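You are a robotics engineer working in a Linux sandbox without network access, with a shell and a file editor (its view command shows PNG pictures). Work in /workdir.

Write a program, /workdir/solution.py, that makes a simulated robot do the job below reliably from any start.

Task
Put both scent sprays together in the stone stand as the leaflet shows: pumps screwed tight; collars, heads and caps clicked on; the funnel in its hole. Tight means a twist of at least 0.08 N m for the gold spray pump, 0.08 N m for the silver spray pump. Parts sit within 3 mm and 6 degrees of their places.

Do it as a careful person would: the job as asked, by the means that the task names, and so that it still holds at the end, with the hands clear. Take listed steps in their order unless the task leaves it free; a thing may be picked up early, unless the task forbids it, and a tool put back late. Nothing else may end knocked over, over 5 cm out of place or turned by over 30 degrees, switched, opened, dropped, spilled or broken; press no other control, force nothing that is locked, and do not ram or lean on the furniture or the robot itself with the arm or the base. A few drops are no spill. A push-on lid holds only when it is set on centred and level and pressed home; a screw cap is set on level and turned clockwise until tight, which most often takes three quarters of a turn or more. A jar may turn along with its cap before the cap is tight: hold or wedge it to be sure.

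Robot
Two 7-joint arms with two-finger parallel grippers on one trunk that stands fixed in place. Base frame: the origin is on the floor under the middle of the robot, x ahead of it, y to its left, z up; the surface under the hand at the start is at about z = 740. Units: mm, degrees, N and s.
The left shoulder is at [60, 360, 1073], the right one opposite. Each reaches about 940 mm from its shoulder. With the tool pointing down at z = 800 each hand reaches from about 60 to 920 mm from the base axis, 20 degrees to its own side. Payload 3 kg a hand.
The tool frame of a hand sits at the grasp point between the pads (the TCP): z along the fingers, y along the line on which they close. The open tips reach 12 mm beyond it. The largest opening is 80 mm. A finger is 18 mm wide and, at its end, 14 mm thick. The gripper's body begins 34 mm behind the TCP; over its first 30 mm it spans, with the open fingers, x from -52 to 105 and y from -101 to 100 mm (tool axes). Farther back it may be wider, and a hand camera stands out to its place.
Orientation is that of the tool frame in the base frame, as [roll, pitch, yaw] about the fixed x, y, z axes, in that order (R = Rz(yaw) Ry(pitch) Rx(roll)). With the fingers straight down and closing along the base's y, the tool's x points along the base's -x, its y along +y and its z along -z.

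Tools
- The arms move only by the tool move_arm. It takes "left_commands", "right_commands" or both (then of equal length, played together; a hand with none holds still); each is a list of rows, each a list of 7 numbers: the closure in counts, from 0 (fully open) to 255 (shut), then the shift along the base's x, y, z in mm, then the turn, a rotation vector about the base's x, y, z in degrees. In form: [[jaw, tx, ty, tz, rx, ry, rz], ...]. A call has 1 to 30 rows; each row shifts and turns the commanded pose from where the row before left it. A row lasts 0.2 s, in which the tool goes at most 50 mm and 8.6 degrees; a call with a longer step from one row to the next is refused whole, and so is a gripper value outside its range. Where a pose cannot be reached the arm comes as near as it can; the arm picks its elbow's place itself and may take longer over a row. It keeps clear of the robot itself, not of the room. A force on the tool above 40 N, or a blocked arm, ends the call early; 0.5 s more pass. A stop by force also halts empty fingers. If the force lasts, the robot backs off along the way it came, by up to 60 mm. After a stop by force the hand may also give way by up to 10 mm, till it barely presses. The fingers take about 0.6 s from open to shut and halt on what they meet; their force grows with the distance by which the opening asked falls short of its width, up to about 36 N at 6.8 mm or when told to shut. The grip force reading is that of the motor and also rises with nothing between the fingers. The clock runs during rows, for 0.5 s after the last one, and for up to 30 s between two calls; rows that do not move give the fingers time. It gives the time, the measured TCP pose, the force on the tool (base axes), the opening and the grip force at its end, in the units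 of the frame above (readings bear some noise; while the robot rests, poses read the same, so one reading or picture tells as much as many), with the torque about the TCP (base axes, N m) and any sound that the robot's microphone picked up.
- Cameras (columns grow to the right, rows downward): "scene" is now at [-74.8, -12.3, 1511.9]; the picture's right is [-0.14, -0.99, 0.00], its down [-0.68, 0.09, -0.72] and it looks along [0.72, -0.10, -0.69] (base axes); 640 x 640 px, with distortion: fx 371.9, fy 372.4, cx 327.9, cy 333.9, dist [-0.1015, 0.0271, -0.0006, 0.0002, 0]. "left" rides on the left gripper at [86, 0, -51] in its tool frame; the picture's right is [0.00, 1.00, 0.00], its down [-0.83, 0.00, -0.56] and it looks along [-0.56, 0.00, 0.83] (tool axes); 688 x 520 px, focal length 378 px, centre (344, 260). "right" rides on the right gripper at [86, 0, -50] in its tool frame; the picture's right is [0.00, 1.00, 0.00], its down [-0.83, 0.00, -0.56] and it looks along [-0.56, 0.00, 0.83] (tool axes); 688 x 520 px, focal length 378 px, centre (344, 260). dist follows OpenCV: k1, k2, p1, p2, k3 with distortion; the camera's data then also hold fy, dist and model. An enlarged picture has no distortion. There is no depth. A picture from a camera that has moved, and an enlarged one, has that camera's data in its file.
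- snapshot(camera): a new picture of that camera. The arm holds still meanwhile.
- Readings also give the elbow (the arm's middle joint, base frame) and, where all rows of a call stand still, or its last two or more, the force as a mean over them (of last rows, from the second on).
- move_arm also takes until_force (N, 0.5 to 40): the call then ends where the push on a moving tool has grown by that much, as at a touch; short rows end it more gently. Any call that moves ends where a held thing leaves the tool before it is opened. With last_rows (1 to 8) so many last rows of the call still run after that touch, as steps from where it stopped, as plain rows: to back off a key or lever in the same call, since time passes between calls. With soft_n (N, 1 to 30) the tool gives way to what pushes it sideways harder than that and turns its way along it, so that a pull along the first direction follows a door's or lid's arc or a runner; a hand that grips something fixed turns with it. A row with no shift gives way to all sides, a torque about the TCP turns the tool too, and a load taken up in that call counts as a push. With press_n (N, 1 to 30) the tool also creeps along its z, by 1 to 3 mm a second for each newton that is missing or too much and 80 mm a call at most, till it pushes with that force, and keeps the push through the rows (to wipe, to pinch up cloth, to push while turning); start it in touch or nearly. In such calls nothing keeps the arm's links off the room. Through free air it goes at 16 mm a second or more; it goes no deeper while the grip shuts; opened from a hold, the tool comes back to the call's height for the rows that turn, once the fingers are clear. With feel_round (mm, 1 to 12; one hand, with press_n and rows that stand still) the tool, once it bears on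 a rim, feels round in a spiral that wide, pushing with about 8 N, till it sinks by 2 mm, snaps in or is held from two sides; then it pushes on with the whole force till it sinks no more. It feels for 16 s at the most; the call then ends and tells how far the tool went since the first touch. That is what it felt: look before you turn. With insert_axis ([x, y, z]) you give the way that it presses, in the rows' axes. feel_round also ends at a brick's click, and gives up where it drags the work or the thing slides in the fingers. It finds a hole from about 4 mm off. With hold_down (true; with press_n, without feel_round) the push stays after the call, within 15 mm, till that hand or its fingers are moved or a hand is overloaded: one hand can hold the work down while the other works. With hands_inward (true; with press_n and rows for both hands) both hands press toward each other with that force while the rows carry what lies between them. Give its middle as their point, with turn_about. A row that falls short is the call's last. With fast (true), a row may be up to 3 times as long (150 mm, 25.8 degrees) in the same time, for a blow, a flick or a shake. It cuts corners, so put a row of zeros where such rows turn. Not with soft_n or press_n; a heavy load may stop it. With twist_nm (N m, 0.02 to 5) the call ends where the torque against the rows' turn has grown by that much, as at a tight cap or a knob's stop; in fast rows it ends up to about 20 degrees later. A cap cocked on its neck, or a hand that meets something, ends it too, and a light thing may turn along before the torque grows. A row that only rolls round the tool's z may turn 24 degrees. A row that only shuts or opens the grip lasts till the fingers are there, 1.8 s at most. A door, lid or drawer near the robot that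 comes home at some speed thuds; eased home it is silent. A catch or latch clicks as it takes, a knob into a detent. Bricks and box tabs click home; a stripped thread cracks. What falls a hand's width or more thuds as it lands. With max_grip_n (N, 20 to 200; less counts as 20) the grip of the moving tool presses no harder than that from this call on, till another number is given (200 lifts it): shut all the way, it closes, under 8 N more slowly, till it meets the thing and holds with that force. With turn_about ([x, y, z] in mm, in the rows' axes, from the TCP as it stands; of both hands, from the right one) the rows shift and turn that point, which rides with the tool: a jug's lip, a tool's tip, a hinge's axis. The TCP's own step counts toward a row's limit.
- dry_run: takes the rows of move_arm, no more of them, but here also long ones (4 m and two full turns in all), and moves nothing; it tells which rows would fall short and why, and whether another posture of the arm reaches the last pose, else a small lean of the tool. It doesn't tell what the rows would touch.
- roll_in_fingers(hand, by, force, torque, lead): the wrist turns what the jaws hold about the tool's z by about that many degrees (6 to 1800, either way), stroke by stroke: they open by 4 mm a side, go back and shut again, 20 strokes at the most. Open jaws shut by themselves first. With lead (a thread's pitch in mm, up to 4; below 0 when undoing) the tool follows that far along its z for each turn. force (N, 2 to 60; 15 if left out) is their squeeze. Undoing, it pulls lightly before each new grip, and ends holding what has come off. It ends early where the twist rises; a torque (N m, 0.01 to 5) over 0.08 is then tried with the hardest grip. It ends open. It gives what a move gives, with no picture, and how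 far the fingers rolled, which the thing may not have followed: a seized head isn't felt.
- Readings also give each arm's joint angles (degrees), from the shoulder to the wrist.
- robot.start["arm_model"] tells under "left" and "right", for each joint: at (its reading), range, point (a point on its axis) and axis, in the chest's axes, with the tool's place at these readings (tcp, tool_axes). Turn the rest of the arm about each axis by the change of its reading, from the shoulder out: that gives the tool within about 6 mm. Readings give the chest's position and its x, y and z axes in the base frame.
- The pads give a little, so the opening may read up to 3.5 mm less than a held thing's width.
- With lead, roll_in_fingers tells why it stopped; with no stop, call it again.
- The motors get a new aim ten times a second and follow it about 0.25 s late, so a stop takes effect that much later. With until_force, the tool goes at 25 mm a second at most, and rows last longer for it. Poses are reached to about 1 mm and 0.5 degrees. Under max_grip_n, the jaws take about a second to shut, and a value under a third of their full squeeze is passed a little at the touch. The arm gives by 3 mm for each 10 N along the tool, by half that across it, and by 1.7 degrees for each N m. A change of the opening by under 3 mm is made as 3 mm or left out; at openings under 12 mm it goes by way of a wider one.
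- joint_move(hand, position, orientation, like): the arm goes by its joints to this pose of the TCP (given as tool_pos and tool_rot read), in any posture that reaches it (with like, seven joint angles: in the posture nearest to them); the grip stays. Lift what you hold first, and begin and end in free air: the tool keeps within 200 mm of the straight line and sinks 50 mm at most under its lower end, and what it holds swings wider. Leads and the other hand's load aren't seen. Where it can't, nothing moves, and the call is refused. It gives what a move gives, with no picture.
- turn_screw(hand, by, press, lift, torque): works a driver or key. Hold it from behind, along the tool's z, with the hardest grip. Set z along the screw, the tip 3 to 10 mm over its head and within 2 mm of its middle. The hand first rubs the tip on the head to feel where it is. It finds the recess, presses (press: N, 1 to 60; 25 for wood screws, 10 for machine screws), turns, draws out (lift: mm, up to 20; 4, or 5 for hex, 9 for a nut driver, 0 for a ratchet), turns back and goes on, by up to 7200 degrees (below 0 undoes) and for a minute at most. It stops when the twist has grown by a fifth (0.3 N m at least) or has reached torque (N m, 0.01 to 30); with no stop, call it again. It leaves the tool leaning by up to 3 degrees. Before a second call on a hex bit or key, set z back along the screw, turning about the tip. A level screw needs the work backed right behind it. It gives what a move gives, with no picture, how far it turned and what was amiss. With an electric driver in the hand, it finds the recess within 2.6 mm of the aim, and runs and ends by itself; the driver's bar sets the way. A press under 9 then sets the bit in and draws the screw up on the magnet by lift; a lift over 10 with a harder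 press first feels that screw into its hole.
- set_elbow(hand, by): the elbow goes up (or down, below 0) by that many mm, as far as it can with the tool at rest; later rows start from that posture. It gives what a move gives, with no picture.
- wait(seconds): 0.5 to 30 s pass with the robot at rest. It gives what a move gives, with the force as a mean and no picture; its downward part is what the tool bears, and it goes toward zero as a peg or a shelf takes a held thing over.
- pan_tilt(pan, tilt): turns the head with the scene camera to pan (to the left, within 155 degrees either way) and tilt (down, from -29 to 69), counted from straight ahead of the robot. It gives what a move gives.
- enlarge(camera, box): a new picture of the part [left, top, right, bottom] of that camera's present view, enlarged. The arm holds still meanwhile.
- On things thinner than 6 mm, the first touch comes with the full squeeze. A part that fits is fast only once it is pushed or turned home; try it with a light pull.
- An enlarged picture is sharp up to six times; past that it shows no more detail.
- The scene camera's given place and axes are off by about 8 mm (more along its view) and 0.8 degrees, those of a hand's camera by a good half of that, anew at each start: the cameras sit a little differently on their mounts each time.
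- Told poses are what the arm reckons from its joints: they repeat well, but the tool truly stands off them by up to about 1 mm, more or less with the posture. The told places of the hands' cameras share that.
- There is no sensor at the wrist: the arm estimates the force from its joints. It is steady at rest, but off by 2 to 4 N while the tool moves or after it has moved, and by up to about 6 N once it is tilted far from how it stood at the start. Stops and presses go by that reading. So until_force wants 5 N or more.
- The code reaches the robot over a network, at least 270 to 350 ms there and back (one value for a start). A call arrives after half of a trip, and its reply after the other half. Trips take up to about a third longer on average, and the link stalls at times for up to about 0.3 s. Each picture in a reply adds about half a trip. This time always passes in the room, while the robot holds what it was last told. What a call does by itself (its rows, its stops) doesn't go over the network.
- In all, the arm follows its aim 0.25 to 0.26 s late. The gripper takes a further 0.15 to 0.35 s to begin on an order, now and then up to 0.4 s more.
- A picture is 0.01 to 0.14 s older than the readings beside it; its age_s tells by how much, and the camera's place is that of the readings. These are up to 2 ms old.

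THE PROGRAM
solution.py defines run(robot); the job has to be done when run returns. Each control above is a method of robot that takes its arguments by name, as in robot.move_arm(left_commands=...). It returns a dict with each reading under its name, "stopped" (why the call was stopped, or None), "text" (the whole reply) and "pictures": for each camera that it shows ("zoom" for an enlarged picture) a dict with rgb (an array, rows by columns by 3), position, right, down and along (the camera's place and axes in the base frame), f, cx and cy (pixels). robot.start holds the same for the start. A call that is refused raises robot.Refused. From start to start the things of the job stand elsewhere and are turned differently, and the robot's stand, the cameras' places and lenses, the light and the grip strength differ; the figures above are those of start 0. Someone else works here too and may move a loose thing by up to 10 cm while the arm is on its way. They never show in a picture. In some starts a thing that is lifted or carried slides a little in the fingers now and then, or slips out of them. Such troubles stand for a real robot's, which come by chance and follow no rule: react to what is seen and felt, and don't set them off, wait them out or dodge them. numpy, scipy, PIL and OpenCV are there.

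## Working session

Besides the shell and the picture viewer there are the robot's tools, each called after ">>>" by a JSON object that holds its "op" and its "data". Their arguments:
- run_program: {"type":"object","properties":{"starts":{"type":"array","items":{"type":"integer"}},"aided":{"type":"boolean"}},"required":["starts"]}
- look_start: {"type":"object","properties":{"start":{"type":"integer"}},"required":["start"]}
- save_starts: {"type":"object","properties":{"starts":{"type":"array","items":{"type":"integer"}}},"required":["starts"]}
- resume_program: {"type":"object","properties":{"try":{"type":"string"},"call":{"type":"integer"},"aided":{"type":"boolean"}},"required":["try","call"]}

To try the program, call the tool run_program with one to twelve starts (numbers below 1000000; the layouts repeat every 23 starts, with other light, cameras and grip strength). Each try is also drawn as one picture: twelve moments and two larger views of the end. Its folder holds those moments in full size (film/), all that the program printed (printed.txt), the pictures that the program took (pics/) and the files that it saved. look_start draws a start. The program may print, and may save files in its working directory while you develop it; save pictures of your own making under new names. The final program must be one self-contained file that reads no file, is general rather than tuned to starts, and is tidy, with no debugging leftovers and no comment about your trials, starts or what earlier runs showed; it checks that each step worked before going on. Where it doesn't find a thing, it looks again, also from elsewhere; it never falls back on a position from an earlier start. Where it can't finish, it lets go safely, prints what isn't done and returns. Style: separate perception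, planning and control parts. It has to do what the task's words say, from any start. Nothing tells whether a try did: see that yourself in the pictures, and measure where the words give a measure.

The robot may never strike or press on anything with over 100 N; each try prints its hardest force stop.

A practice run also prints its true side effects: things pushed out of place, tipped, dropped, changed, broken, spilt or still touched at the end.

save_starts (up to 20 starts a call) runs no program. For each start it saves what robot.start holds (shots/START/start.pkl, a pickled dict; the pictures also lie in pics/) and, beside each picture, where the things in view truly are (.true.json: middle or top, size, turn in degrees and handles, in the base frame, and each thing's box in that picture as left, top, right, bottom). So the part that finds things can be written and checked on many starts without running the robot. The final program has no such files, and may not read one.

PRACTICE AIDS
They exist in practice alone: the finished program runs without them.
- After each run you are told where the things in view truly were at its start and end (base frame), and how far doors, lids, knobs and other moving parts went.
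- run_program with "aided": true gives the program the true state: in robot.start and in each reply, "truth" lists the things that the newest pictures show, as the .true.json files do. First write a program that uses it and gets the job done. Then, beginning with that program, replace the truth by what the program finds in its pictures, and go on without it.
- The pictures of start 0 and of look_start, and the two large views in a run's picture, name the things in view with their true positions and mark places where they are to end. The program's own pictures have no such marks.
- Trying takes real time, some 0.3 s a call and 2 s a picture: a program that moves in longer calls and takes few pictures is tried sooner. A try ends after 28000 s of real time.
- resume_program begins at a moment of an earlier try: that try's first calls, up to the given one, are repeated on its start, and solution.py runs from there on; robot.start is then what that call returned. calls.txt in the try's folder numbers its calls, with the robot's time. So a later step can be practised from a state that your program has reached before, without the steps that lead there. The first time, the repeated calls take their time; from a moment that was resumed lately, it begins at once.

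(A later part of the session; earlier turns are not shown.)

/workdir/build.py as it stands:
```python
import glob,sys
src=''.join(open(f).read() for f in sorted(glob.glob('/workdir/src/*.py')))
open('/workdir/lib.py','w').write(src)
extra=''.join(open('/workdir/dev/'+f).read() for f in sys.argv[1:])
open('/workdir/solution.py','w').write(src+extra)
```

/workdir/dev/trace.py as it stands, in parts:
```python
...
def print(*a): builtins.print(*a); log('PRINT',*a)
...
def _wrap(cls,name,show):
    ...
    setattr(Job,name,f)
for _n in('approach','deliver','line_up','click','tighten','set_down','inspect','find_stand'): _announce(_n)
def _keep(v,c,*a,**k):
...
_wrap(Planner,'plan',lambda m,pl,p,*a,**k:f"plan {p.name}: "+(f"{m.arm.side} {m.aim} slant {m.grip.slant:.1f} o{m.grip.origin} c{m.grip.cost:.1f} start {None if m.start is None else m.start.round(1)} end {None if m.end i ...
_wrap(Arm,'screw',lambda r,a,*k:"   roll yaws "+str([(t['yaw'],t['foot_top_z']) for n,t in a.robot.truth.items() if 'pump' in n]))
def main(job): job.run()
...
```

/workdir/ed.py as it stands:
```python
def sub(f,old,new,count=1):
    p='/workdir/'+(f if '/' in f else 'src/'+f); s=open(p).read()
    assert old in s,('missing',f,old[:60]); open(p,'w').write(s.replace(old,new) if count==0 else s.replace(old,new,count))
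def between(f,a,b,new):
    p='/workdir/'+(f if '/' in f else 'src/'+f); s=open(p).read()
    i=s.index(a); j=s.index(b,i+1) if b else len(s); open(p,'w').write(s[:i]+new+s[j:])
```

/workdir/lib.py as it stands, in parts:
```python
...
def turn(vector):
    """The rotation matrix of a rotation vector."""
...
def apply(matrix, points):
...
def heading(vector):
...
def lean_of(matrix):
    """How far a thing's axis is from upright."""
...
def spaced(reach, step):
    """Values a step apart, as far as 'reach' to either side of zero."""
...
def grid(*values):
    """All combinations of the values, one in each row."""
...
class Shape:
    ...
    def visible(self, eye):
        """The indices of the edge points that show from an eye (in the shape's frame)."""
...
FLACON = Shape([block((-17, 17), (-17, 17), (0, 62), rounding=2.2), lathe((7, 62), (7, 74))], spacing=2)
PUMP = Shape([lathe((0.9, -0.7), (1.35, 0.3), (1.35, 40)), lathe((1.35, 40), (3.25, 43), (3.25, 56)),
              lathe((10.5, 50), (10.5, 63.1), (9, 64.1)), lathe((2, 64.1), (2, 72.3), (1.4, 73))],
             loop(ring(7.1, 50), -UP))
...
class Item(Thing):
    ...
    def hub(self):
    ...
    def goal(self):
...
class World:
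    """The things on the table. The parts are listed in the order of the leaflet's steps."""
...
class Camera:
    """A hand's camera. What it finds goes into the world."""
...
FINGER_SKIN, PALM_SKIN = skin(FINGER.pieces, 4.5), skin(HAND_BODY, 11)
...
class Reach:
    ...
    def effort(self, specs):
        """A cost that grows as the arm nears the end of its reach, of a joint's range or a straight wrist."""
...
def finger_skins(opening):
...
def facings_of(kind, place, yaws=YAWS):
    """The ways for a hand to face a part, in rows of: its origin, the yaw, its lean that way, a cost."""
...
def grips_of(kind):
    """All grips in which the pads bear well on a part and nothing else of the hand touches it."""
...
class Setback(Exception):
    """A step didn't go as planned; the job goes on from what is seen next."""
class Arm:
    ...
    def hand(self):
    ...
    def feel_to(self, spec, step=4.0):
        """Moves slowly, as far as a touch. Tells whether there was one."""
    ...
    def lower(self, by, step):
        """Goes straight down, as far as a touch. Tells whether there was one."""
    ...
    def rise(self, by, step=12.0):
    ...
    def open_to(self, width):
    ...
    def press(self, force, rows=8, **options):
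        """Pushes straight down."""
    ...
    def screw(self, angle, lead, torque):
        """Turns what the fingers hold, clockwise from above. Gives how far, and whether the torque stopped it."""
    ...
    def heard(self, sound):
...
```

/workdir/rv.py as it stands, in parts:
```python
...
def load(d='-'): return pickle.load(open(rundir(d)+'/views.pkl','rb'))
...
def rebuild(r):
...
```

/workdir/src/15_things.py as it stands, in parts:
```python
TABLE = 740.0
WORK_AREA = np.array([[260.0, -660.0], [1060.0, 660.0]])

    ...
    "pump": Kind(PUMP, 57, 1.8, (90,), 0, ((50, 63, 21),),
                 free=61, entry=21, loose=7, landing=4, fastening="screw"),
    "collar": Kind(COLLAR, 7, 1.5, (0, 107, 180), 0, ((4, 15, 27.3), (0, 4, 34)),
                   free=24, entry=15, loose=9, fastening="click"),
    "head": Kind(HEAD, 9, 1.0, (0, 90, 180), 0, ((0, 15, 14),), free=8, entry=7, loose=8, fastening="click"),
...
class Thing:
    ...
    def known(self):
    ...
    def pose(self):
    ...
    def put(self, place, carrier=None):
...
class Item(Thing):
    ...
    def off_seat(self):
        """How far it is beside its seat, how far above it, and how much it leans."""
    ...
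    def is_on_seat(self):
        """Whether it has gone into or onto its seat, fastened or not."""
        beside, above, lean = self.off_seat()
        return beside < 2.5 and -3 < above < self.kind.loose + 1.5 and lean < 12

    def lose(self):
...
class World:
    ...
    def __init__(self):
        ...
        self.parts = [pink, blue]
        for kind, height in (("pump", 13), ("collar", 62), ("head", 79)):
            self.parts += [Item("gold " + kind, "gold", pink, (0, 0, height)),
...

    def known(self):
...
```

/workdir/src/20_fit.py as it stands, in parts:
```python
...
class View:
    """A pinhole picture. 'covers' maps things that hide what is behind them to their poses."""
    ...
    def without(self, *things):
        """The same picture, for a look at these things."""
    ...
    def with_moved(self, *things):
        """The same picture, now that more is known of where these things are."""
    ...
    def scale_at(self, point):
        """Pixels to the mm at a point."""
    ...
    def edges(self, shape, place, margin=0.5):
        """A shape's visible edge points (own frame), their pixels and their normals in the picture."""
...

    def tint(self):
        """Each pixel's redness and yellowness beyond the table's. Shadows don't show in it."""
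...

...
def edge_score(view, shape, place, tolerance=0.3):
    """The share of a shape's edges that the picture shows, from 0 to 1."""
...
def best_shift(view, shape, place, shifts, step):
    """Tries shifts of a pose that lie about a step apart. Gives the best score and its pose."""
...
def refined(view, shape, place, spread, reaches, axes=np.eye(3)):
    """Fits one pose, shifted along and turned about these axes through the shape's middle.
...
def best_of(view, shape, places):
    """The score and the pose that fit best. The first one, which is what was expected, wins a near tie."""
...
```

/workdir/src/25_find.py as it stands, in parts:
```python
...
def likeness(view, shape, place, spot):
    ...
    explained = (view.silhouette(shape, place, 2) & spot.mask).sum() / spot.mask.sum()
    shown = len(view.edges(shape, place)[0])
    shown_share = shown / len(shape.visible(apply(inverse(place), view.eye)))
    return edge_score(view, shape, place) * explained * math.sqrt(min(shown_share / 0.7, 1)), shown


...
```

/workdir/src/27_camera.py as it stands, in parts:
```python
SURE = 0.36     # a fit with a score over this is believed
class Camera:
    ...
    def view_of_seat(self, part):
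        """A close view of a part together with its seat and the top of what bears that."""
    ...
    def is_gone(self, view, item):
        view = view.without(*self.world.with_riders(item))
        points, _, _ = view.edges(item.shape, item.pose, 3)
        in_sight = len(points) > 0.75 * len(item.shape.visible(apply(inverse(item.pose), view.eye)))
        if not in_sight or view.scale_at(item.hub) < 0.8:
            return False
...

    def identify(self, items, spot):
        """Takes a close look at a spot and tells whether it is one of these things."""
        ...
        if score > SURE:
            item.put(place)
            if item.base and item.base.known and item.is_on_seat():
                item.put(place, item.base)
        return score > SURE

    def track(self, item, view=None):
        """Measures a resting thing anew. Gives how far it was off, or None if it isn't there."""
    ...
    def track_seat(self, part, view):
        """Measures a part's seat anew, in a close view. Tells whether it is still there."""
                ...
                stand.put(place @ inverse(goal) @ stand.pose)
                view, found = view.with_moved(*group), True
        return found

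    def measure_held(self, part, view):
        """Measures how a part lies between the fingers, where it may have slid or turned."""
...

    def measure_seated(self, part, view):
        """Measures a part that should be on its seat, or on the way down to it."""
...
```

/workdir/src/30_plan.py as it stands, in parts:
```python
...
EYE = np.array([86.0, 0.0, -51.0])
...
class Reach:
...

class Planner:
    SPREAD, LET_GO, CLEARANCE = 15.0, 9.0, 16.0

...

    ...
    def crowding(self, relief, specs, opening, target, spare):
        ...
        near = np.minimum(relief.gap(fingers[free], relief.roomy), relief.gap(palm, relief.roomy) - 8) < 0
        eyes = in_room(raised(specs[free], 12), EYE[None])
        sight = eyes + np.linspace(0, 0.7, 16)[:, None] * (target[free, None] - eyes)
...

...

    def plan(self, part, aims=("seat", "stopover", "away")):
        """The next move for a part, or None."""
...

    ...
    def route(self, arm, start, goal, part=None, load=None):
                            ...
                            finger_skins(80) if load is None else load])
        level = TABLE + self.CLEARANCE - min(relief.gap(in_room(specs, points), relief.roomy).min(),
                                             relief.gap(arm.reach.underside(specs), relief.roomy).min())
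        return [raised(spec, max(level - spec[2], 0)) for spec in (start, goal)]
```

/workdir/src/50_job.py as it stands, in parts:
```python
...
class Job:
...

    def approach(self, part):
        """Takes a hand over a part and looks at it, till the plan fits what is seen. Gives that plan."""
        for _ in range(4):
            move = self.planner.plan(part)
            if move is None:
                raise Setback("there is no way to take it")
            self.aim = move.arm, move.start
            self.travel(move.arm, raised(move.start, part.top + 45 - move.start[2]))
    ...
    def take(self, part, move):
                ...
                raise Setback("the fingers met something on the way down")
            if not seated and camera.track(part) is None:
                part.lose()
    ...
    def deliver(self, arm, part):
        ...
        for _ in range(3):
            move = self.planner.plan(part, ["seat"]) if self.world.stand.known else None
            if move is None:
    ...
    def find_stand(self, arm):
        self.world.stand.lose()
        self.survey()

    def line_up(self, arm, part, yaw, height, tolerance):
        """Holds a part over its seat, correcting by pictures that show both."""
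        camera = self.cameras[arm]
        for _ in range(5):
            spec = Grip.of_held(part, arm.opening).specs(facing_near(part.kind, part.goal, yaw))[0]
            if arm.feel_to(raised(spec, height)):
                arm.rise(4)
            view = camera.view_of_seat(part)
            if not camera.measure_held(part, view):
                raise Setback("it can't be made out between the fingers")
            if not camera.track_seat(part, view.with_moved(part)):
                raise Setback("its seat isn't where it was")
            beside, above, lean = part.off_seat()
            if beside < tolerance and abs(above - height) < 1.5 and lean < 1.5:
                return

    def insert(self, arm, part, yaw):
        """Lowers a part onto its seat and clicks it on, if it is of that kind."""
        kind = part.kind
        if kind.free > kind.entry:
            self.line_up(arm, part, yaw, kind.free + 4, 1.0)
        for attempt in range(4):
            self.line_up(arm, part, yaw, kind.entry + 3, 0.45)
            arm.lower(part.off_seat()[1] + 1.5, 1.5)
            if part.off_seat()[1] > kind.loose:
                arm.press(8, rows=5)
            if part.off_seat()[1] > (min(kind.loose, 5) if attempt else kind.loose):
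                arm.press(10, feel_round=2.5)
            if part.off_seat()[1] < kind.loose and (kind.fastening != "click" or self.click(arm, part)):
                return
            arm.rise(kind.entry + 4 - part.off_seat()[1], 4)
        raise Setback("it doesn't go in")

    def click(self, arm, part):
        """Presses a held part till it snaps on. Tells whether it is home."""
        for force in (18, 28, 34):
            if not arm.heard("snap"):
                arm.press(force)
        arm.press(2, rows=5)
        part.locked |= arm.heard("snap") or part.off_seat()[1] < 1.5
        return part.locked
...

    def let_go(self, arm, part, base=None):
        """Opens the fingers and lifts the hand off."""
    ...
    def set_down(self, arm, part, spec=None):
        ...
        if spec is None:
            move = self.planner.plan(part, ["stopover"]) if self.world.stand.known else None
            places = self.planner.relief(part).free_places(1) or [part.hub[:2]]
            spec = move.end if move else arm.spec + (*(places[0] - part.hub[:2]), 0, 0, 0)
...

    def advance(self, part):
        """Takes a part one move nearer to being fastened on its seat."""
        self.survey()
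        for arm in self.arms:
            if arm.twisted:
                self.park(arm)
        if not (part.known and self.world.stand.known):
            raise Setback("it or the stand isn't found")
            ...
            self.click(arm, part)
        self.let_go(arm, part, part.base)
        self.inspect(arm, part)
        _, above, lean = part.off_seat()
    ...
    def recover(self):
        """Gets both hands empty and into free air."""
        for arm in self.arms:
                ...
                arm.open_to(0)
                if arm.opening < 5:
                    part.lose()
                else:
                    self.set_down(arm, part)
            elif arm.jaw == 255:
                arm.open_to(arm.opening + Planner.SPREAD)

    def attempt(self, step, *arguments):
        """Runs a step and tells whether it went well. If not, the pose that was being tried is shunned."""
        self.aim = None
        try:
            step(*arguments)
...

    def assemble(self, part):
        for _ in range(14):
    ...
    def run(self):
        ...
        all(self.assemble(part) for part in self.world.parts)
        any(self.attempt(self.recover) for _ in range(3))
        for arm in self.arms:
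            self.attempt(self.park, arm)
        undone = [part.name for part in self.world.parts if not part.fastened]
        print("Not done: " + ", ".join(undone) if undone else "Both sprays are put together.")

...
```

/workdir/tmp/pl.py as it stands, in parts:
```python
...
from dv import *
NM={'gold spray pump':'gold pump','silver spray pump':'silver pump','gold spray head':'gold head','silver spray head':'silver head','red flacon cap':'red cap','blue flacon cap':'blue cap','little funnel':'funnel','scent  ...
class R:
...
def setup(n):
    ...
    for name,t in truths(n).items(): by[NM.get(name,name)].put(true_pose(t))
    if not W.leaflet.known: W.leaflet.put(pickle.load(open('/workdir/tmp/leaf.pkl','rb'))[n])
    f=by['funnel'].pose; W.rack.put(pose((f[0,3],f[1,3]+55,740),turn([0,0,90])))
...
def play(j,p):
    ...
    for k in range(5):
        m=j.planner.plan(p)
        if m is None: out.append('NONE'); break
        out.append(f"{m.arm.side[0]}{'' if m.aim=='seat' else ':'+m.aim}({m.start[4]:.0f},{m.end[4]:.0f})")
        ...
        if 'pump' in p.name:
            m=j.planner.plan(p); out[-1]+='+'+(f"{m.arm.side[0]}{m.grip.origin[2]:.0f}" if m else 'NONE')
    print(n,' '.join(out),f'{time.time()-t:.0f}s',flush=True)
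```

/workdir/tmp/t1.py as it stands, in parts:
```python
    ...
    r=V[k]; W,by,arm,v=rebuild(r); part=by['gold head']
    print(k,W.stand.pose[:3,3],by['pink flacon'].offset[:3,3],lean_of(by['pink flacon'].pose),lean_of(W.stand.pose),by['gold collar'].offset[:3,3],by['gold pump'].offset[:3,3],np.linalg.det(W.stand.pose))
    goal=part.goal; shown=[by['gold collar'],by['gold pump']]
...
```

```bash
cd /workdir && cat > tmp/e1.py <<'E'
import sys; sys.path.insert(0,'/workdir')
from ed import *
sub('15_things.py','free=24, entry=15, loose=9, fastening="click"','free=24, entry=15, loose=4, fastening="click"')
sub('15_things.py','''        return beside < 2.5 and -3 < above < self.kind.loose + 1.5 and lean < 12''',
'''        highest = self.kind.entry - 2 if self.kind.fastening == "click" else self.kind.loose + 1.5
        return beside < 2.5 and -3 < above < highest and lean < 12''')
# view
sub('20_fit.py','''    def tint(self):''','''    def share_shown(self, shape, place, margin=0.5):
        """How much of what faces the camera lies in the picture and isn't hidden."""
        return len(self.edges(shape, place, margin)[0]) / len(shape.visible(apply(inverse(place), self.eye)))

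    def tint(self):''')
sub('25_find.py','''    shown = len(view.edges(shape, place)[0])
    shown_share = shown / len(shape.visible(apply(inverse(place), view.eye)))
    return edge_score(view, shape, place) * explained * math.sqrt(min(shown_share / 0.7, 1)), shown''',
'''    in_sight = math.sqrt(min(view.share_shown(shape, place) / 0.7, 1))
    return edge_score(view, shape, place) * explained * in_sight, len(view.edges(shape, place)[0])''')
sub('27_camera.py','''        points, _, _ = view.edges(item.shape, item.pose, 3)
        in_sight = len(points) > 0.75 * len(item.shape.visible(apply(inverse(item.pose), view.eye)))
        if not in_sight or view.scale_at(item.hub) < 0.8:''','''        if view.share_shown(item.shape, item.pose, 3) < 0.75 or view.scale_at(item.hub) < 0.8:''')
sub('27_camera.py','''    def identify(self''','''    def can_see(self, item):
        view = View(self.lens, self.arm.pose @ self.mount, self.arm.hand() + self.world.known())
        return view.without(item).share_shown(item.shape, item.pose) > 0.25

    def identify(self''')
sub('27_camera.py','''            item.put(place)
            if item.base and item.base.known and item.is_on_seat():
                item.put(place, item.base)
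''','''            item.put(place)
            if item.base and item.base.known and item.is_on_seat():
                item.put(place, item.base)
            else:
                item.locked = item.fastened = False
''')
sub('27_camera.py','''                view, found = view.with_moved(*group), True
        return found
''','''                view, found = view.with_moved(*group), True
        return found and max(score, edge_score(view.without(part.base), part.base.shape, part.base.pose, 0.8)) > SURE
''')
between('27_camera.py','    def measure_held','    def measure_seated','''    def measure_held(self, part, view, leeway=24):
        """Measures how a part lies between the fingers, where it may have slid, or turned by up to 'leeway'."""
        view, axes, step = view.without(part), self.arm.pose[:3, :3], part.kind.step / 2
        offsets = spaced(10, step)
        shifts = grid(offsets, [0], offsets) @ axes.T
        turned = [self.arm.pose @ pose(rotation=turn([0, angle, 0])) @ part.offset
                  for angle in spaced(leeway, 100 * step / part.shape.radius)]
        rough = sorted((best_shift(view, part.shape, place, shifts, step) for place in turned), key=lambda r: -r[0])
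        spread, reaches = (2, 0.2, 2, 0.3, min(leeway / 2, 3), 0.3), (2 * step, step, step, 0.5, 0.3, 0.3)
        score, place = best_of(view, part.shape, [refined(view, part.shape, start, spread, reaches, axes)
                                                  for start in [part.pose] + [place for _, place in rough[:5]]])
        if score > SURE:
            part.put(place, self.arm)
        return score > SURE

''')
sub('30_plan.py','in_room(raised(specs[free], 12), EYE[None])','in_room(specs[free], EYE[None])')
sub('30_plan.py','''        level = TABLE + self.CLEARANCE - min(relief.gap(in_room(specs, points), relief.roomy).min(),
                                             relief.gap(arm.reach.underside(specs), relief.roomy).min())
''','''        # What is missing may stand anywhere.
        heights = np.maximum(relief.roomy, TABLE + TALLEST * (not all(item.known for item in self.world.parts)))
        level = TABLE + self.CLEARANCE - min(relief.gap(in_room(specs, points), heights).min(),
                                             relief.gap(arm.reach.underside(specs), heights).min())
''')
sub('15_things.py','TABLE = 740.0\n','TABLE, TALLEST = 740.0, 111.0\n')
J='50_job.py'
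sub(J,'if not seated and camera.track(part) is None:','if not seated and camera.can_see(part) and camera.track(part) is None:')
between(J,'    def line_up','    def let_go','''    def line_up(self, arm, part, yaw, height, tolerance):
        """Holds a part over its seat, correcting by pictures that show both."""
        camera, touches = self.cameras[arm], 0
        for _ in range(5):
            spec = Grip.of_held(part, arm.opening).specs(facing_near(part.kind, part.goal, yaw))[0]
            if arm.feel_to(raised(spec, height)):
                arm.rise(4)
                touches += 1
            if touches == 2:
                raise Setback("it catches on something on the way down")
            view = camera.view_of_seat(part)
            # Once a pump's tube is in the flacon, a picture tells little of how it leans.
            half_hidden = part.kind.fastening == "screw" and part.off_seat()[1] < part.kind.free
            if not (half_hidden and camera.measure_held(part, view, 1) or camera.measure_held(part, view)):
                raise Setback("it can't be made out between the fingers")
            if not camera.track_seat(part, view.with_moved(part)):
                arm.rise(max(part.kind.free + 14 - part.off_seat()[1], 1))
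                part.base.lose()
                self.world.stand.lose()
                raise Setback("its seat isn't where it was")
            beside, above, lean = part.off_seat()
            if beside < tolerance and abs(above - height) < 1.5 and lean < 1.5:
                return

    def insert(self, arm, part, yaw):
        """Lowers a part onto its seat and clicks it on, if it is of that kind."""
        kind = part.kind
        if kind.free > kind.entry:
            self.line_up(arm, part, yaw, kind.free + 4, 1.0)
        for tries_left in (3, 2, 1, 0):
            self.line_up(arm, part, yaw, kind.entry + 3, 0.45)
            arm.lower(part.off_seat()[1] + 1.5, 1.5)
            gone_in = self.work_in(arm, part)
            if kind.fastening == "click" and (gone_in or not tries_left):
                self.click(arm)
                # What has been pressed part way on may be wedged: pulling it would lift the flacon out.
                gone_in = arm.heard("snap") or part.off_seat()[1] < kind.entry - 2
            if gone_in:
                return
            arm.rise(kind.entry + 4 - part.off_seat()[1], 4)
        raise Setback("it doesn't go in")

    def work_in(self, arm, part):
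        """Pushes a held part lightly and feels round, as long as it sinks. Tells whether it has gone in."""
        if part.off_seat()[1] > part.kind.loose:
            arm.press(8, rows=5)
        before = np.inf
        while part.kind.loose < part.off_seat()[1] < before - 1:
            before = part.off_seat()[1]
            arm.press(10, feel_round=2.5)
        return part.off_seat()[1] < part.kind.loose

    def click(self, arm):
        """Presses a held part home and eases off again."""
        arm.press(18)
        arm.press(30)
        arm.press(2, rows=5)

    def tighten(self, arm, part):
        """Screws a part down. Tells whether it is tight.

        The twist reading is rough, so a stop counts only near where the thread should end.
        """
        if part.locked:     # it stuck too high before: it is cocked on the neck
            arm.screw(-240, -PITCH, TIGHT)
        left, stops = 360 * (part.off_seat()[1] / PITCH + 0.5), 0
        for _ in range(14):
            rolled, stopped = arm.screw(round(max(left - 150, 90)), PITCH if left > 240 else 0.2, TIGHT)
            left -= rolled
            stops += stopped and left < 450
            if stops >= (3 if left > 0 else 1) or left < -360:    # a weak grip only slips at the thread's end
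                return True
        return False

    def fasten(self, arm, part):
        """Finishes a part that was taken where it sat on its seat."""
        if part.kind.fastening == "click":
            self.work_in(arm, part)
            self.click(arm)
        part.locked = part.kind.fastening != "screw" or self.tighten(arm, part)

''')
between(J,'        if not (part.known and self.world.stand.known):','        self.let_go(arm, part, part.base)\n        self.inspect','''        if not (part.known and part.base.known):
            raise Setback("it or its seat isn't found")
        move = self.approach(part)
        arm, was_seated = move.arm, part.carrier is part.base
        self.take(part, move)
        if move.aim != "seat":
            return self.set_down(arm, part, move.end)
        if was_seated:
            self.fasten(arm, part)
        else:
            yaw = self.deliver(arm, part)
            if yaw is None:
                return self.set_down(arm, part)
            self.insert(arm, part, yaw)
            part.locked = part.kind.fastening == "rest" or arm.heard("snap")
''')
sub(J,'''                if arm.opening < 5:
                    part.lose()
                else:
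                    self.set_down(arm, part)
''','''                if arm.opening < 5:
                    part.lose()
                elif part.base.known and part.is_on_seat():
                    self.let_go(arm, part, part.base)
                else:
                    self.set_down(arm, part)
''')
sub(J,'''            move = self.planner.plan(part, ["stopover"]) if self.world.stand.known else None
''','''            self.survey()
            move = self.planner.plan(part, ["stopover"]) if part.base.known else None
''')
sub(J,'''plan(part, ["seat"]) if self.world.stand.known else None''','''plan(part, ["seat"]) if part.base.known else None''')
between(J,'    def assemble(self','        any(self.attempt(self.recover)','''    def undone(self):
        return [part for part in self.world.parts if not (part.fastened and part.known)]

    def run(self):
        self.attempt(self.prepare)
        tries = dict.fromkeys(self.world.parts, 0)
        while self.undone() and tries[self.undone()[0]] < 14:
            tries[self.undone()[0]] += 1
            if self.attempt(self.recover) and self.attempt(self.survey) and self.undone():
                self.attempt(self.advance, self.undone()[0])
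''')
sub(J,'''        self.survey()
        for arm in self.arms:
            if arm.twisted:''','''        for arm in self.arms:
            if arm.twisted:''')
sub(J,'''        undone = [part.name for part in self.world.parts if not part.fastened]
''','''        undone = [part.name for part in self.undone()]
''')
E
python3 tmp/e1.py && sed -i "s/'line_up','click','tighten'/'line_up','tighten'/" dev/trace.py && python3 build.py trace.py && sed -n '/def undone/,$p' src/50_job.py
```

```text
    def undone(self):
        return [part for part in self.world.parts if not (part.fastened and part.known)]

    def run(self):
        self.attempt(self.prepare)
        tries = dict.fromkeys(self.world.parts, 0)
        while self.undone() and tries[self.undone()[0]] < 14:
            tries[self.undone()[0]] += 1
            if self.attempt(self.recover) and self.attempt(self.survey) and self.undone():
                self.attempt(self.advance, self.undone()[0])
        any(self.attempt(self.recover) for _ in range(3))
        for arm in self.arms:
            self.attempt(self.park, arm)
        undone = [part.name for part in self.undone()]
        print("Not done: " + ", ".join(undone) if undone else "Both sprays are put together.")


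def run(robot):
    Job(robot).run()
```

```bash
cd /workdir && cat > tmp/e2.py <<'E'
import sys; sys.path.insert(0,'/workdir')
from ed import *
J='50_job.py'
between(J,'        while self.undone() and tries','        any(self.attempt(self.recover)','''        while max(tries.values()) < 14:
            ready = self.attempt(self.recover) and self.attempt(self.survey)
            if not self.undone():
                break
            part = self.undone()[0]
            tries[part] += 1
            if ready:
                self.attempt(self.advance, part)
''')
E
python3 tmp/e2.py; python3 build.py trace.py; export OMP_NUM_THREADS=1
cat > tmp/d4.py <<'E'
import sys,time; sys.path.insert(0,'/workdir')
from rv import *
class C: pass
for run in sys.argv[1:]:
    V=load(run); out=[]
    for k,r in enumerate(V):
        f=[(n,P) for n,P in r['fits'] if 'pump' in n and r['world'].get(n,(0,0))[1]==r['side']]
        if f and (run!='25:4' or k<70 or k>90):
            W,by,arm,v=rebuild(r); p=by[f[0][0]]; c=C(); c.arm=arm; t=r['truth'][p.name]; o=p.offset; res=[]
            h=p.off_seat()[1]
            for lw in (24,1):
                p.offset=o; ok=Camera.measure_held(c,p,v,lw); 
                res.append(f"{lean_of(p.pose):.1f} s{edge_score(v.without(p),PUMP,p.pose):.2f} d{np.round(apply(p.pose,(0,0,36.5))-t['centre'],1).tolist()}")
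            p.offset=o
            out.append(f"{k}: h{h:.0f} T{t['tilt']} prior{lean_of(p.pose):.1f} {' | '.join(res)}")
    print(run,'\n  '+'\n  '.join(out[:14]))
E
python3 tmp/d4.py 25:3 25:2
cat > tmp/d5.py <<'E'
import sys,time; sys.path.insert(0,'/workdir')
from rv import *
class C: pass
for run,ks in (('25:1',(92,93,121,122,139,154,173)),('25:3',(75,76))):
    V=load(run)
    for k in ks:
        W,by,arm,v=rebuild(V[k]); c=C(); c.arm=arm; c.world=W; p=by['gold collar']
        print(run,k,Camera.track_seat(c,p,v), round(edge_score(v.without(p.base),FLACON,p.base.pose,.8),2),end='; ')
E
python3 tmp/d5.py
```

```text
25:3 
  44: h80 T0 prior0.2 0.6 s0.59 d[-0.3, -1.0, 1.2] | 0.5 s0.59 d[-0.3, -1.0, 1.2]
  45: h65 T1 prior0.4 0.3 s0.62 d[-0.7, -0.7, 1.4] | 0.3 s0.62 d[-0.7, -0.7, 1.4]
  46: h24 T0 prior0.4 6.2 s0.62 d[-0.4, 0.2, 0.6] | 0.4 s0.58 d[-0.9, -0.8, 1.7]
  55: h80 T1 prior0.5 0.5 s0.60 d[0.1, -0.2, 1.2] | 0.5 s0.61 d[0.1, -0.2, 1.2]
  56: h64 T0 prior0.2 0.3 s0.61 d[-0.7, -0.8, 1.7] | 0.3 s0.61 d[-0.7, -0.8, 1.7]
  57: h25 T0 prior0.2 5.8 s0.60 d[-0.4, 0.9, -0.2] | 0.2 s0.57 d[-0.7, -0.1, 1.0]
  58: h24 T0 prior0.1 6.1 s0.62 d[-0.7, 0.0, 0.2] | 0.2 s0.55 d[-0.7, -0.1, 0.9]
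  59: h24 T0 prior0.4 6.0 s0.60 d[-0.5, 0.2, 0.2] | 0.4 s0.57 d[-0.6, 0.0, 0.9]
  60: h24 T0 prior0.1 0.2 s0.60 d[-0.6, -0.4, 1.2] | 0.2 s0.60 d[-0.6, -0.4, 1.2]
  61: h24 T0 prior0.1 5.5 s0.62 d[0.4, -0.9, 0.2] | 0.2 s0.56 d[0.3, -1.3, 1.0]
25:2 
  41: h80 T0 prior0.2 0.3 s0.60 d[0.4, -1.2, 0.4] | 0.1 s0.60 d[0.4, -1.2, 0.5]
  42: h65 T0 prior0.1 0.5 s0.62 d[-0.2, -0.3, 0.4] | 0.3 s0.62 d[-0.1, -0.3, 0.4]
  43: h24 T0 prior0.0 1.9 s0.68 d[-0.9, -0.4, 0.5] | 0.9 s0.69 d[-0.6, -0.8, 0.4]
  60: h79 T2 prior0.1 1.7 s0.61 d[1.5, -0.2, 1.6] | 1.2 s0.61 d[1.5, -0.2, 1.7]
  62: h78 T0 prior0.4 0.5 s0.59 d[0.5, -0.2, 1.3] | 0.5 s0.59 d[0.5, -0.2, 1.3]
  63: h66 T0 prior0.1 0.1 s0.55 d[0.4, -0.6, 1.7] | 0.1 s0.55 d[0.4, -0.6, 1.7]
  64: h23 T1 prior0.6 0.5 s0.67 d[0.7, 0.5, 1.5] | 0.5 s0.67 d[0.7, 0.5, 1.5]
  65: h23 T0 prior0.1 0.3 s0.71 d[0.8, 0.4, 1.4] | 0.2 s0.70 d[0.8, 0.4, 1.4]
  66: h24 T0 prior0.2 0.6 s0.70 d[1.3, 1.0, 1.0] | 0.3 s0.70 d[1.2, 0.9, 1.1]
  67: h25 T0 prior0.2 0.2 s0.54 d[0.9, 0.2, 1.5] | 0.2 s0.53 d[0.9, 0.2, 1.5]
  68: h24 T0 prior0.2 0.7 s0.69 d[2.1, 1.0, 1.1] | 0.3 s0.69 d[2.2, 1.3, 1.0]
25:1 92 False 0.22; 25:1 93 False 0.22; 25:1 121 False 0.24; 25:1 122 False 0.21; 25:1 139 False 0.07; 25:1 154 False 0.22; 25:1 173 False 0.17; 25:3 75 True 0.76; 25:3 76 True 0.57; 
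```

```bash
cd /workdir && cat > tmp/e3.py <<'E'
import sys; sys.path.insert(0,'/workdir')
from ed import *
J='50_job.py'
sub(J,'''        if kind.free > kind.entry:
            self.line_up(arm, part, yaw, kind.free + 4, 1.0)
        for tries_left in (3, 2, 1, 0):
''','''        for tries_left in (3, 2, 1, 0):
            if part.off_seat()[1] > kind.free > kind.entry:
                self.line_up(arm, part, yaw, kind.free + 4, 1.0)
''')
sub(J,'arm.rise(kind.entry + 4 - part.off_seat()[1], 4)','arm.rise((kind.free if kind.fastening == "screw" else kind.entry) + 4 - part.off_seat()[1], 4)')
sub('15_things.py','(("pump", 13), ','(("pump", 13.8), ')
sub('15_things.py','free=61, entry=21, loose=7, landing=4','free=60, entry=20, loose=6.5, landing=4')
E
python3 tmp/e3.py; python3 build.py trace.py; export OMP_NUM_THREADS=1; (python3 tmp/pl.py 0 1 2 3 4 5 6 7 8 9 > tmp/a.txt 2>&1 & python3 tmp/pl.py 10 11 12 13 14 15 16 17 18 19 > tmp/b.txt 2>&1; wait); cat tmp/a.txt tmp/b.txt
```

```text
0 r(8,8) l(0,0) r(30,-60)+l64 l(-30,60)+l64 l(0,0) l(8,8) r(15,15) l(0,0) r(0,0) r(0,0) r(-8,-8) 6s
1 l(8,8) l(0,0) r(-30,60)+l64 r:away(0,0)>l(-38,52)+l64 l(8,8) l(8,8) l(15,15) r(0,0) l(0,0) l(0,0) r(30,30) 6s
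2 l(0,0) l(8,8) r(-38,52)+r64 l:stopover(15,15)>l(-38,52)+r64 l(0,0) l(0,0) l(0,0) l(0,0) r(8,8) r(0,0) r(-15,-15) 6s
3 l(-8,-8) l(8,8) l(-38,52)+r64 l(-38,52)+l64 l(8,8) l(-8,-8) l(0,0) r(15,15) r(-8,-8) r(0,0) r(-8,-8) 3s
4 l(-8,-8) l(-8,-8) r(-30,60)+l63 l:stopover(15,15)>l(-45,45)+l63 l(0,0) l(8,8) l(0,0) r(0,0) r(0,0) r(0,0) r(-8,-8) 7s
5 l(8,8) l(-8,-8) l(-38,52)+r58 r:away(0,0)>l(-38,52)+r58 l(0,0) l(0,0) l(0,0) l(0,0) r(0,0) r(0,0) r(-15,-15) 5s
6 l(15,15) l(8,8) l:stopover(0,0)>l(-38,52)+l64 l(30,-60)+l64 l(0,0) l(8,8) l(0,0) l(0,0) l(8,8) l(15,15) r(22,22) 7s
7 l(-8,-8) l(0,0) r(-30,60)+l64 l(-30,60)+l64 l(8,8) l(0,0) r(8,8) l(-8,-8) r(0,0) r(8,8) r(-8,-8) 4s
8 l(15,15) l(8,8) l(-38,52)+l64 r(-38,52)+l64 l(-8,-8) l(8,8) l(15,15) l(0,0) r(-15,-15) r(15,15) r(15,15) 6s
9 l(8,8) l(-8,-8) r:stopover(-30,-15)>l(-38,52)+l64 r:stopover(0,0)>l(-38,52)+l64 l(8,8) l(0,0) l(0,0) l(0,0) l(15,15) r(22,22) r:stopover(30,-37)>l(-37,30) 11s
10 l(8,8) l(-8,-8) l(-30,60)+l58 r(-45,45)+l58 l(8,8) l(0,0) l(8,8) l(0,0) r(15,15) l(8,8) l(30,30) 7s
11 l(15,15) l(15,15) NONE+l64 l(-30,60)+l64 l(8,8) l(8,8) l(0,0) l(0,0) l(15,15) r(15,15) r(15,15) 7s
12 l(15,15) l(15,15) l(30,-60)+r64 r:away(0,0)>l(-45,45)+r64 l(8,8) l(8,8) l(0,0) r(0,0) r(0,0) r(30,30) r(-8,-8) 7s
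13 l(22,22) l(-8,-8) r(30,-60)+l64 r(-30,60)+r64 l(8,8) l(8,8) l(15,15) l(15,15) l(15,15) r(8,8) r(15,15) 5s
14 l(8,8) l:away(30,30)>r(8,8) l(-45,45)+l64 r:stopover(0,0)>l(-45,45)+l64 l(0,0) l(-8,-8) l(0,0) r(0,0) l(0,0) r(15,15) r(-15,-15) 8s
15 l(8,8) l(15,15) l:stopover(0,0)>l(-45,45)+l64 l:stopover(0,0)>l(-38,52)+l64 l(-8,-8) l(8,8) l(22,22) l(0,0) l(8,8) l(0,0) l(30,30) 8s
16 l(15,15) l(8,8) l(-38,52)+r64 r(30,-60)+r64 l(15,15) l(15,15) l(15,15) r(0,0) r(8,8) r(8,8) r(-15,-15) 5s
17 l(8,8) l(8,8) l(-45,45)+l64 l(-30,60)+l64 l(8,8) l(15,15) l(0,0) l(15,15) l(15,15) l(15,15) l(45,45) 5s
18 l(8,8) l(8,8) r(-30,60)+r64 r:stopover(-30,-30)>l(-45,45)+l64 l(8,8) l(0,0) r(0,0) l(0,0) r(8,8) r(8,8) r(-15,-15) 6s
19 r(8,8) l(0,0) l(30,-60)+l64 r:stopover(8,8)>r(-45,45)+l64 l(0,0) l(8,8) r(0,0) l(0,0) l(8,8) r(0,0) r(-8,-8) 4s
```

View /workdir/shots/11/pics/000_scene.png

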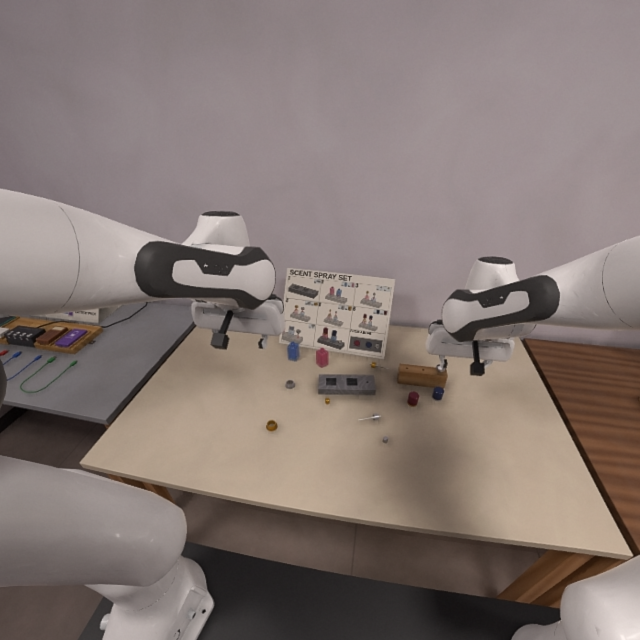

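```bash
cd /workdir && export OMP_NUM_THREADS=1 && cat > tmp/d6.py <<'E'
import sys; sys.path.insert(0,'/workdir/tmp'); sys.path.insert(0,'/workdir')
from pl import *
j,W,by=setup(11); pl=j.planner
for i in W.items: print(i.name,i.pose[:3,3].round(),round(heading(i.pose[:3,0])),round(heading(i.pose[:3,2])),end='; ')
p=by['gold pump']; print('\nbefore',play(j,p)); j,W,by=setup(11); pl=j.planner; p=by['gold pump']
for f in W.parts[:2]: f.put(f.goal,f.base)
rel=pl.relief(p); F=facings_of(p.kind,p.pose); print(p.hub,F)
import collections
best={}
for g in grips_of(p.kind):
    S=g.specs(F)
    for s,f in zip(S,F):
        if abs(s[4])<63:
            s=s[None]; fi=in_room(s,finger_skins(g.width+15)); pa=in_room(s,PALM_SKIN)
            row=[round(float(x),1) for x in (rel.gap(fi,rel.tight)[0],rel.gap(pa,rel.safe)[0],*[a.reach.effort(s)[0] for a in j.arms],*[rel.gap(a.reach.underside(s),rel.roomy)[0] for a in j.arms])]
            k=(round(s[0,3]),s[0,4])
            if row[0]>1.2 and (k not in best or row[1]>best[k][1]): best[k]=row
for k in sorted(best): print(k,best[k])
E
python3 tmp/d6.py
```

```text
leaflet [1002.  163.  740.] -4 145; rack [ 785. -170.  740.] 90 0; stone stand [719.  83. 740.] -82 0; pink flacon [822. 185. 740.] -41 0; blue flacon [839. 298. 740.] -100 0; gold pump [826. -59. 750.] -102 78; silver pump [575.  31. 750.] 111 -69; gold collar [513. 284. 740.] 141 0; silver collar [693. 274. 740.] 174 0; gold head [638. 135. 740.] -151 0; silver head [518. -54. 740.] 67 0; red cap [ 682. -138.  740.] 139 0; blue cap [ 718. -221.  740.] -159 0; funnel [ 785. -225.  782.] -90 0; 
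before r:away(30,30)>l(30,-60)
[838.26  -2.95 750.5 ] [[826.41 -58.7  750.5   78.    90.     0.  ]
 [826.41 -58.7  750.5  258.   -90.     0.  ]]
(78, np.float64(-60.0)) [4.8, -88.2, inf, inf, 11.5, 11.5]
(78, np.float64(-52.5)) [4.7, -79.8, inf, inf, 28.9, 28.9]
(78, np.float64(-45.0)) [4.5, -75.5, inf, inf, 45.6, 45.6]
(78, np.float64(-37.5)) [4.4, -67.6, inf, inf, 62.4, 62.4]
(78, np.float64(-30.0)) [4.4, -63.3, inf, inf, 74.6, 74.6]
(78, np.float64(-22.5)) [4.7, -59.1, inf, inf, 81.6, 87.8]
(78, np.float64(-15.0)) [5.2, -52.9, inf, inf, 89.8, 97.8]
(78, np.float64(-7.5)) [5.9, -49.6, inf, inf, 96.0, 103.1]
(78, np.float64(0.0)) [6.7, -44.8, inf, inf, 99.8, 106.2]
(78, np.float64(7.5)) [5.9, -42.7, inf, inf, 105.0, 105.0]
(78, np.float64(15.0)) [5.2, -39.2, inf, inf, 90.4, 90.4]
(78, np.float64(22.5)) [4.7, -36.4, inf, inf, 56.6, 56.6]
(78, np.float64(30.0)) [4.4, -41.3, inf, inf, 48.5, 48.5]
(78, np.float64(37.5)) [4.4, -54.9, inf, inf, 19.7, 19.7]
(78, np.float64(45.0)) [4.5, -68.2, inf, inf, 7.6, 7.6]
(78, np.float64(52.5)) [4.7, -83.4, inf, inf, -6.2, -6.2]
(78, np.float64(60.0)) [4.8, -99.9, inf, inf, -21.4, -21.4]
(258, np.float64(-60.0)) [4.8, -51.8, inf, inf, -21.4, -21.4]
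(258, np.float64(-52.5)) [4.7, -40.2, inf, inf, -6.2, -6.2]
(258, np.float64(-45.0)) [4.5, -35.8, inf, inf, 7.6, 7.6]
(258, np.float64(-37.5)) [4.4, -36.7, inf, inf, 38.3, 38.3]
(258, np.float64(-30.0)) [4.4, -36.0, inf, inf, 48.5, 48.5]
(258, np.float64(-22.5)) [4.7, -36.0, inf, inf, 56.6, 56.6]
(258, np.float64(-15.0)) [5.2, -39.2, inf, inf, 90.4, 90.4]
(258, np.float64(-7.5)) [5.9, -42.7, inf, inf, 105.0, 105.0]
(258, np.float64(0.0)) [6.7, -44.8, inf, inf, 99.8, 106.2]
(258, np.float64(7.5)) [5.9, -49.6, inf, inf, 96.0, 103.1]
(258, np.float64(15.0)) [5.2, -52.9, inf, inf, 89.8, 97.8]
(258, np.float64(22.5)) [4.7, -59.1, inf, inf, 81.6, 87.8]
(258, np.float64(30.0)) [4.4, -63.3, inf, inf, 74.6, 74.6]
(258, np.float64(37.5)) [4.4, -67.8, inf, inf, 62.4, 62.4]
(258, np.float64(45.0)) [4.5, -75.7, inf, inf, 45.2, 45.2]
(258, np.float64(52.5)) [4.7, -79.8, inf, inf, 28.9, 28.9]
(258, np.float64(60.0)) [4.8, -88.2, inf, inf, 11.5, 11.5]
```

```bash
cd /workdir && cat > tmp/e4.py <<'E'
import sys; sys.path.insert(0,'/workdir')
from ed import *
J='50_job.py'
sub('30_plan.py','''    def plan(self, part, aims=("seat", "stopover", "away")):''','''    def boxed_in(self):
        """The parts that can't be gripped properly any more once the steps before them are done."""
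        future, found = Planner(World(), self.arms), []
        for item, twin in zip(self.world.items, future.world.items):
            twin.offset = item.pose if item.known else None
        for part, twin in zip(self.world.parts, future.world.parts):
            if twin.known and twin.base.known and not future.plan(twin, ("seat", "stopover")):
                found.append(part)
            twin.carrier, twin.offset = twin.base, pose(twin.seat)
        return found

    def hindrance(self, part):
        """The nearest loose part beside this one or its seat that can be moved aside, or None."""
        gaps = {other: min(math.dist(other.hub[:2], xy) for xy in (part.hub[:2], part.goal[:2, 3]))
                for other in self.world.parts if other is not part and other.known and other.carrier is None}
        near = sorted((other for other in gaps if gaps[other] < 130 and other.base.known), key=gaps.get)
        return next((other for other in near if self.plan(other, ASIDE)), None)

    def plan(self, part, aims):''')
sub('30_plan.py','''class Planner:
''','''ASIDE = ("stopover", "away")
ANYWHERE = ("seat", *ASIDE)


class Planner:
''')
sub(J,'''    def approach(self, part):''','''    def approach(self, part, aims):''')
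sub(J,'''            move = self.planner.plan(part)
            if move is None:
                raise Setback("there is no way to take it")
''','''            move = self.planner.plan(part, aims)
            if move is None:
                return None
''')
sub(J,'''till the plan fits what is seen. Gives that plan."""''','''till the plan fits what is seen. Gives that plan, or None."""''')
sub(J,'''    def advance(self, part):
''','''    def move_aside(self, part):
        move = self.approach(part, ASIDE) if part else None
        if move is None:
            raise Setback("there is no room for the hand")
        self.take(part, move)
        self.set_down(move.arm, part, move.end)

    def advance(self, part):
''')
sub(J,'''        for arm in self.arms:
            if arm.twisted:
                self.park(arm)
        if not (part.known''','''        if not (part.known''')
sub(J,'''        move = self.approach(part)
''','''        move = self.approach(part, ANYWHERE)
        if move is None:
            return self.move_aside(self.planner.hindrance(part))
''')
sub(J,'''        """Gets both hands empty and into free air."""''','''        """Gets both hands empty, both arms into a good posture, and looks for what is missing."""''')
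sub(J,'''                arm.open_to(arm.opening + Planner.SPREAD)

''','''                arm.open_to(arm.opening + Planner.SPREAD)
            if arm.twisted:
                self.park(arm)
        self.survey()

''')
between(J,'    def run(self):','def run(robot)','''    def clear_the_way(self):
        """Fetches out the parts that the growing sprays would shut in."""
        for part in self.planner.boxed_in():
            any(self.attempt(self.recover) and part.known and self.attempt(self.move_aside, part) for _ in range(3))

    def run(self):
        for step in (self.prepare, self.recover, self.clear_the_way):
            self.attempt(step)
        tries = dict.fromkeys(self.world.parts, 0)
        while max(tries.values()) < 14:
            ready = self.attempt(self.recover)
            if not self.undone():
                break
            part = self.undone()[0]
            tries[part] += 1
            if ready:
                self.attempt(self.advance, part)
        any(self.attempt(self.recover) for _ in range(3))
        for arm in self.arms:
            self.attempt(self.park, arm)
        undone = [part.name for part in self.undone()]
        print("Not done: " + ", ".join(undone) if undone else "Both sprays are put together.")


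''')
sub('tmp/pl.py','m=j.planner.plan(p)\n        if','m=j.planner.plan(p,ANYWHERE)\n        if')
sub('tmp/pl.py','m=j.planner.plan(p); out','m=j.planner.plan(p,ANYWHERE); out')
sub('dev/trace.py',"_wrap(Arm,'screw'","_wrap(Planner,'boxed_in',lambda r,*a:'== boxed_in '+str([p.name for p in r]))\n_wrap(Arm,'screw'")
E
python3 tmp/e4.py; python3 build.py trace.py; export OMP_NUM_THREADS=1; cat > tmp/d6.py <<'E'
import sys; sys.path.insert(0,'/workdir/tmp'); sys.path.insert(0,'/workdir')
from pl import *
for n in (11,14,5):
    j,W,by=setup(n); pl=j.planner; b=pl.boxed_in(); print(n,[(p.name,pl.plan(p,ASIDE) and pl.plan(p,ASIDE).aim, getattr(pl.hindrance(p),'name',None)) for p in b])
E
python3 tmp/d6.py
```

```text
11 [('gold pump', 'away', 'pink flacon')]
14 [('blue flacon', 'away', None)]
5 [('silver pump', 'away', 'blue flacon')]
```

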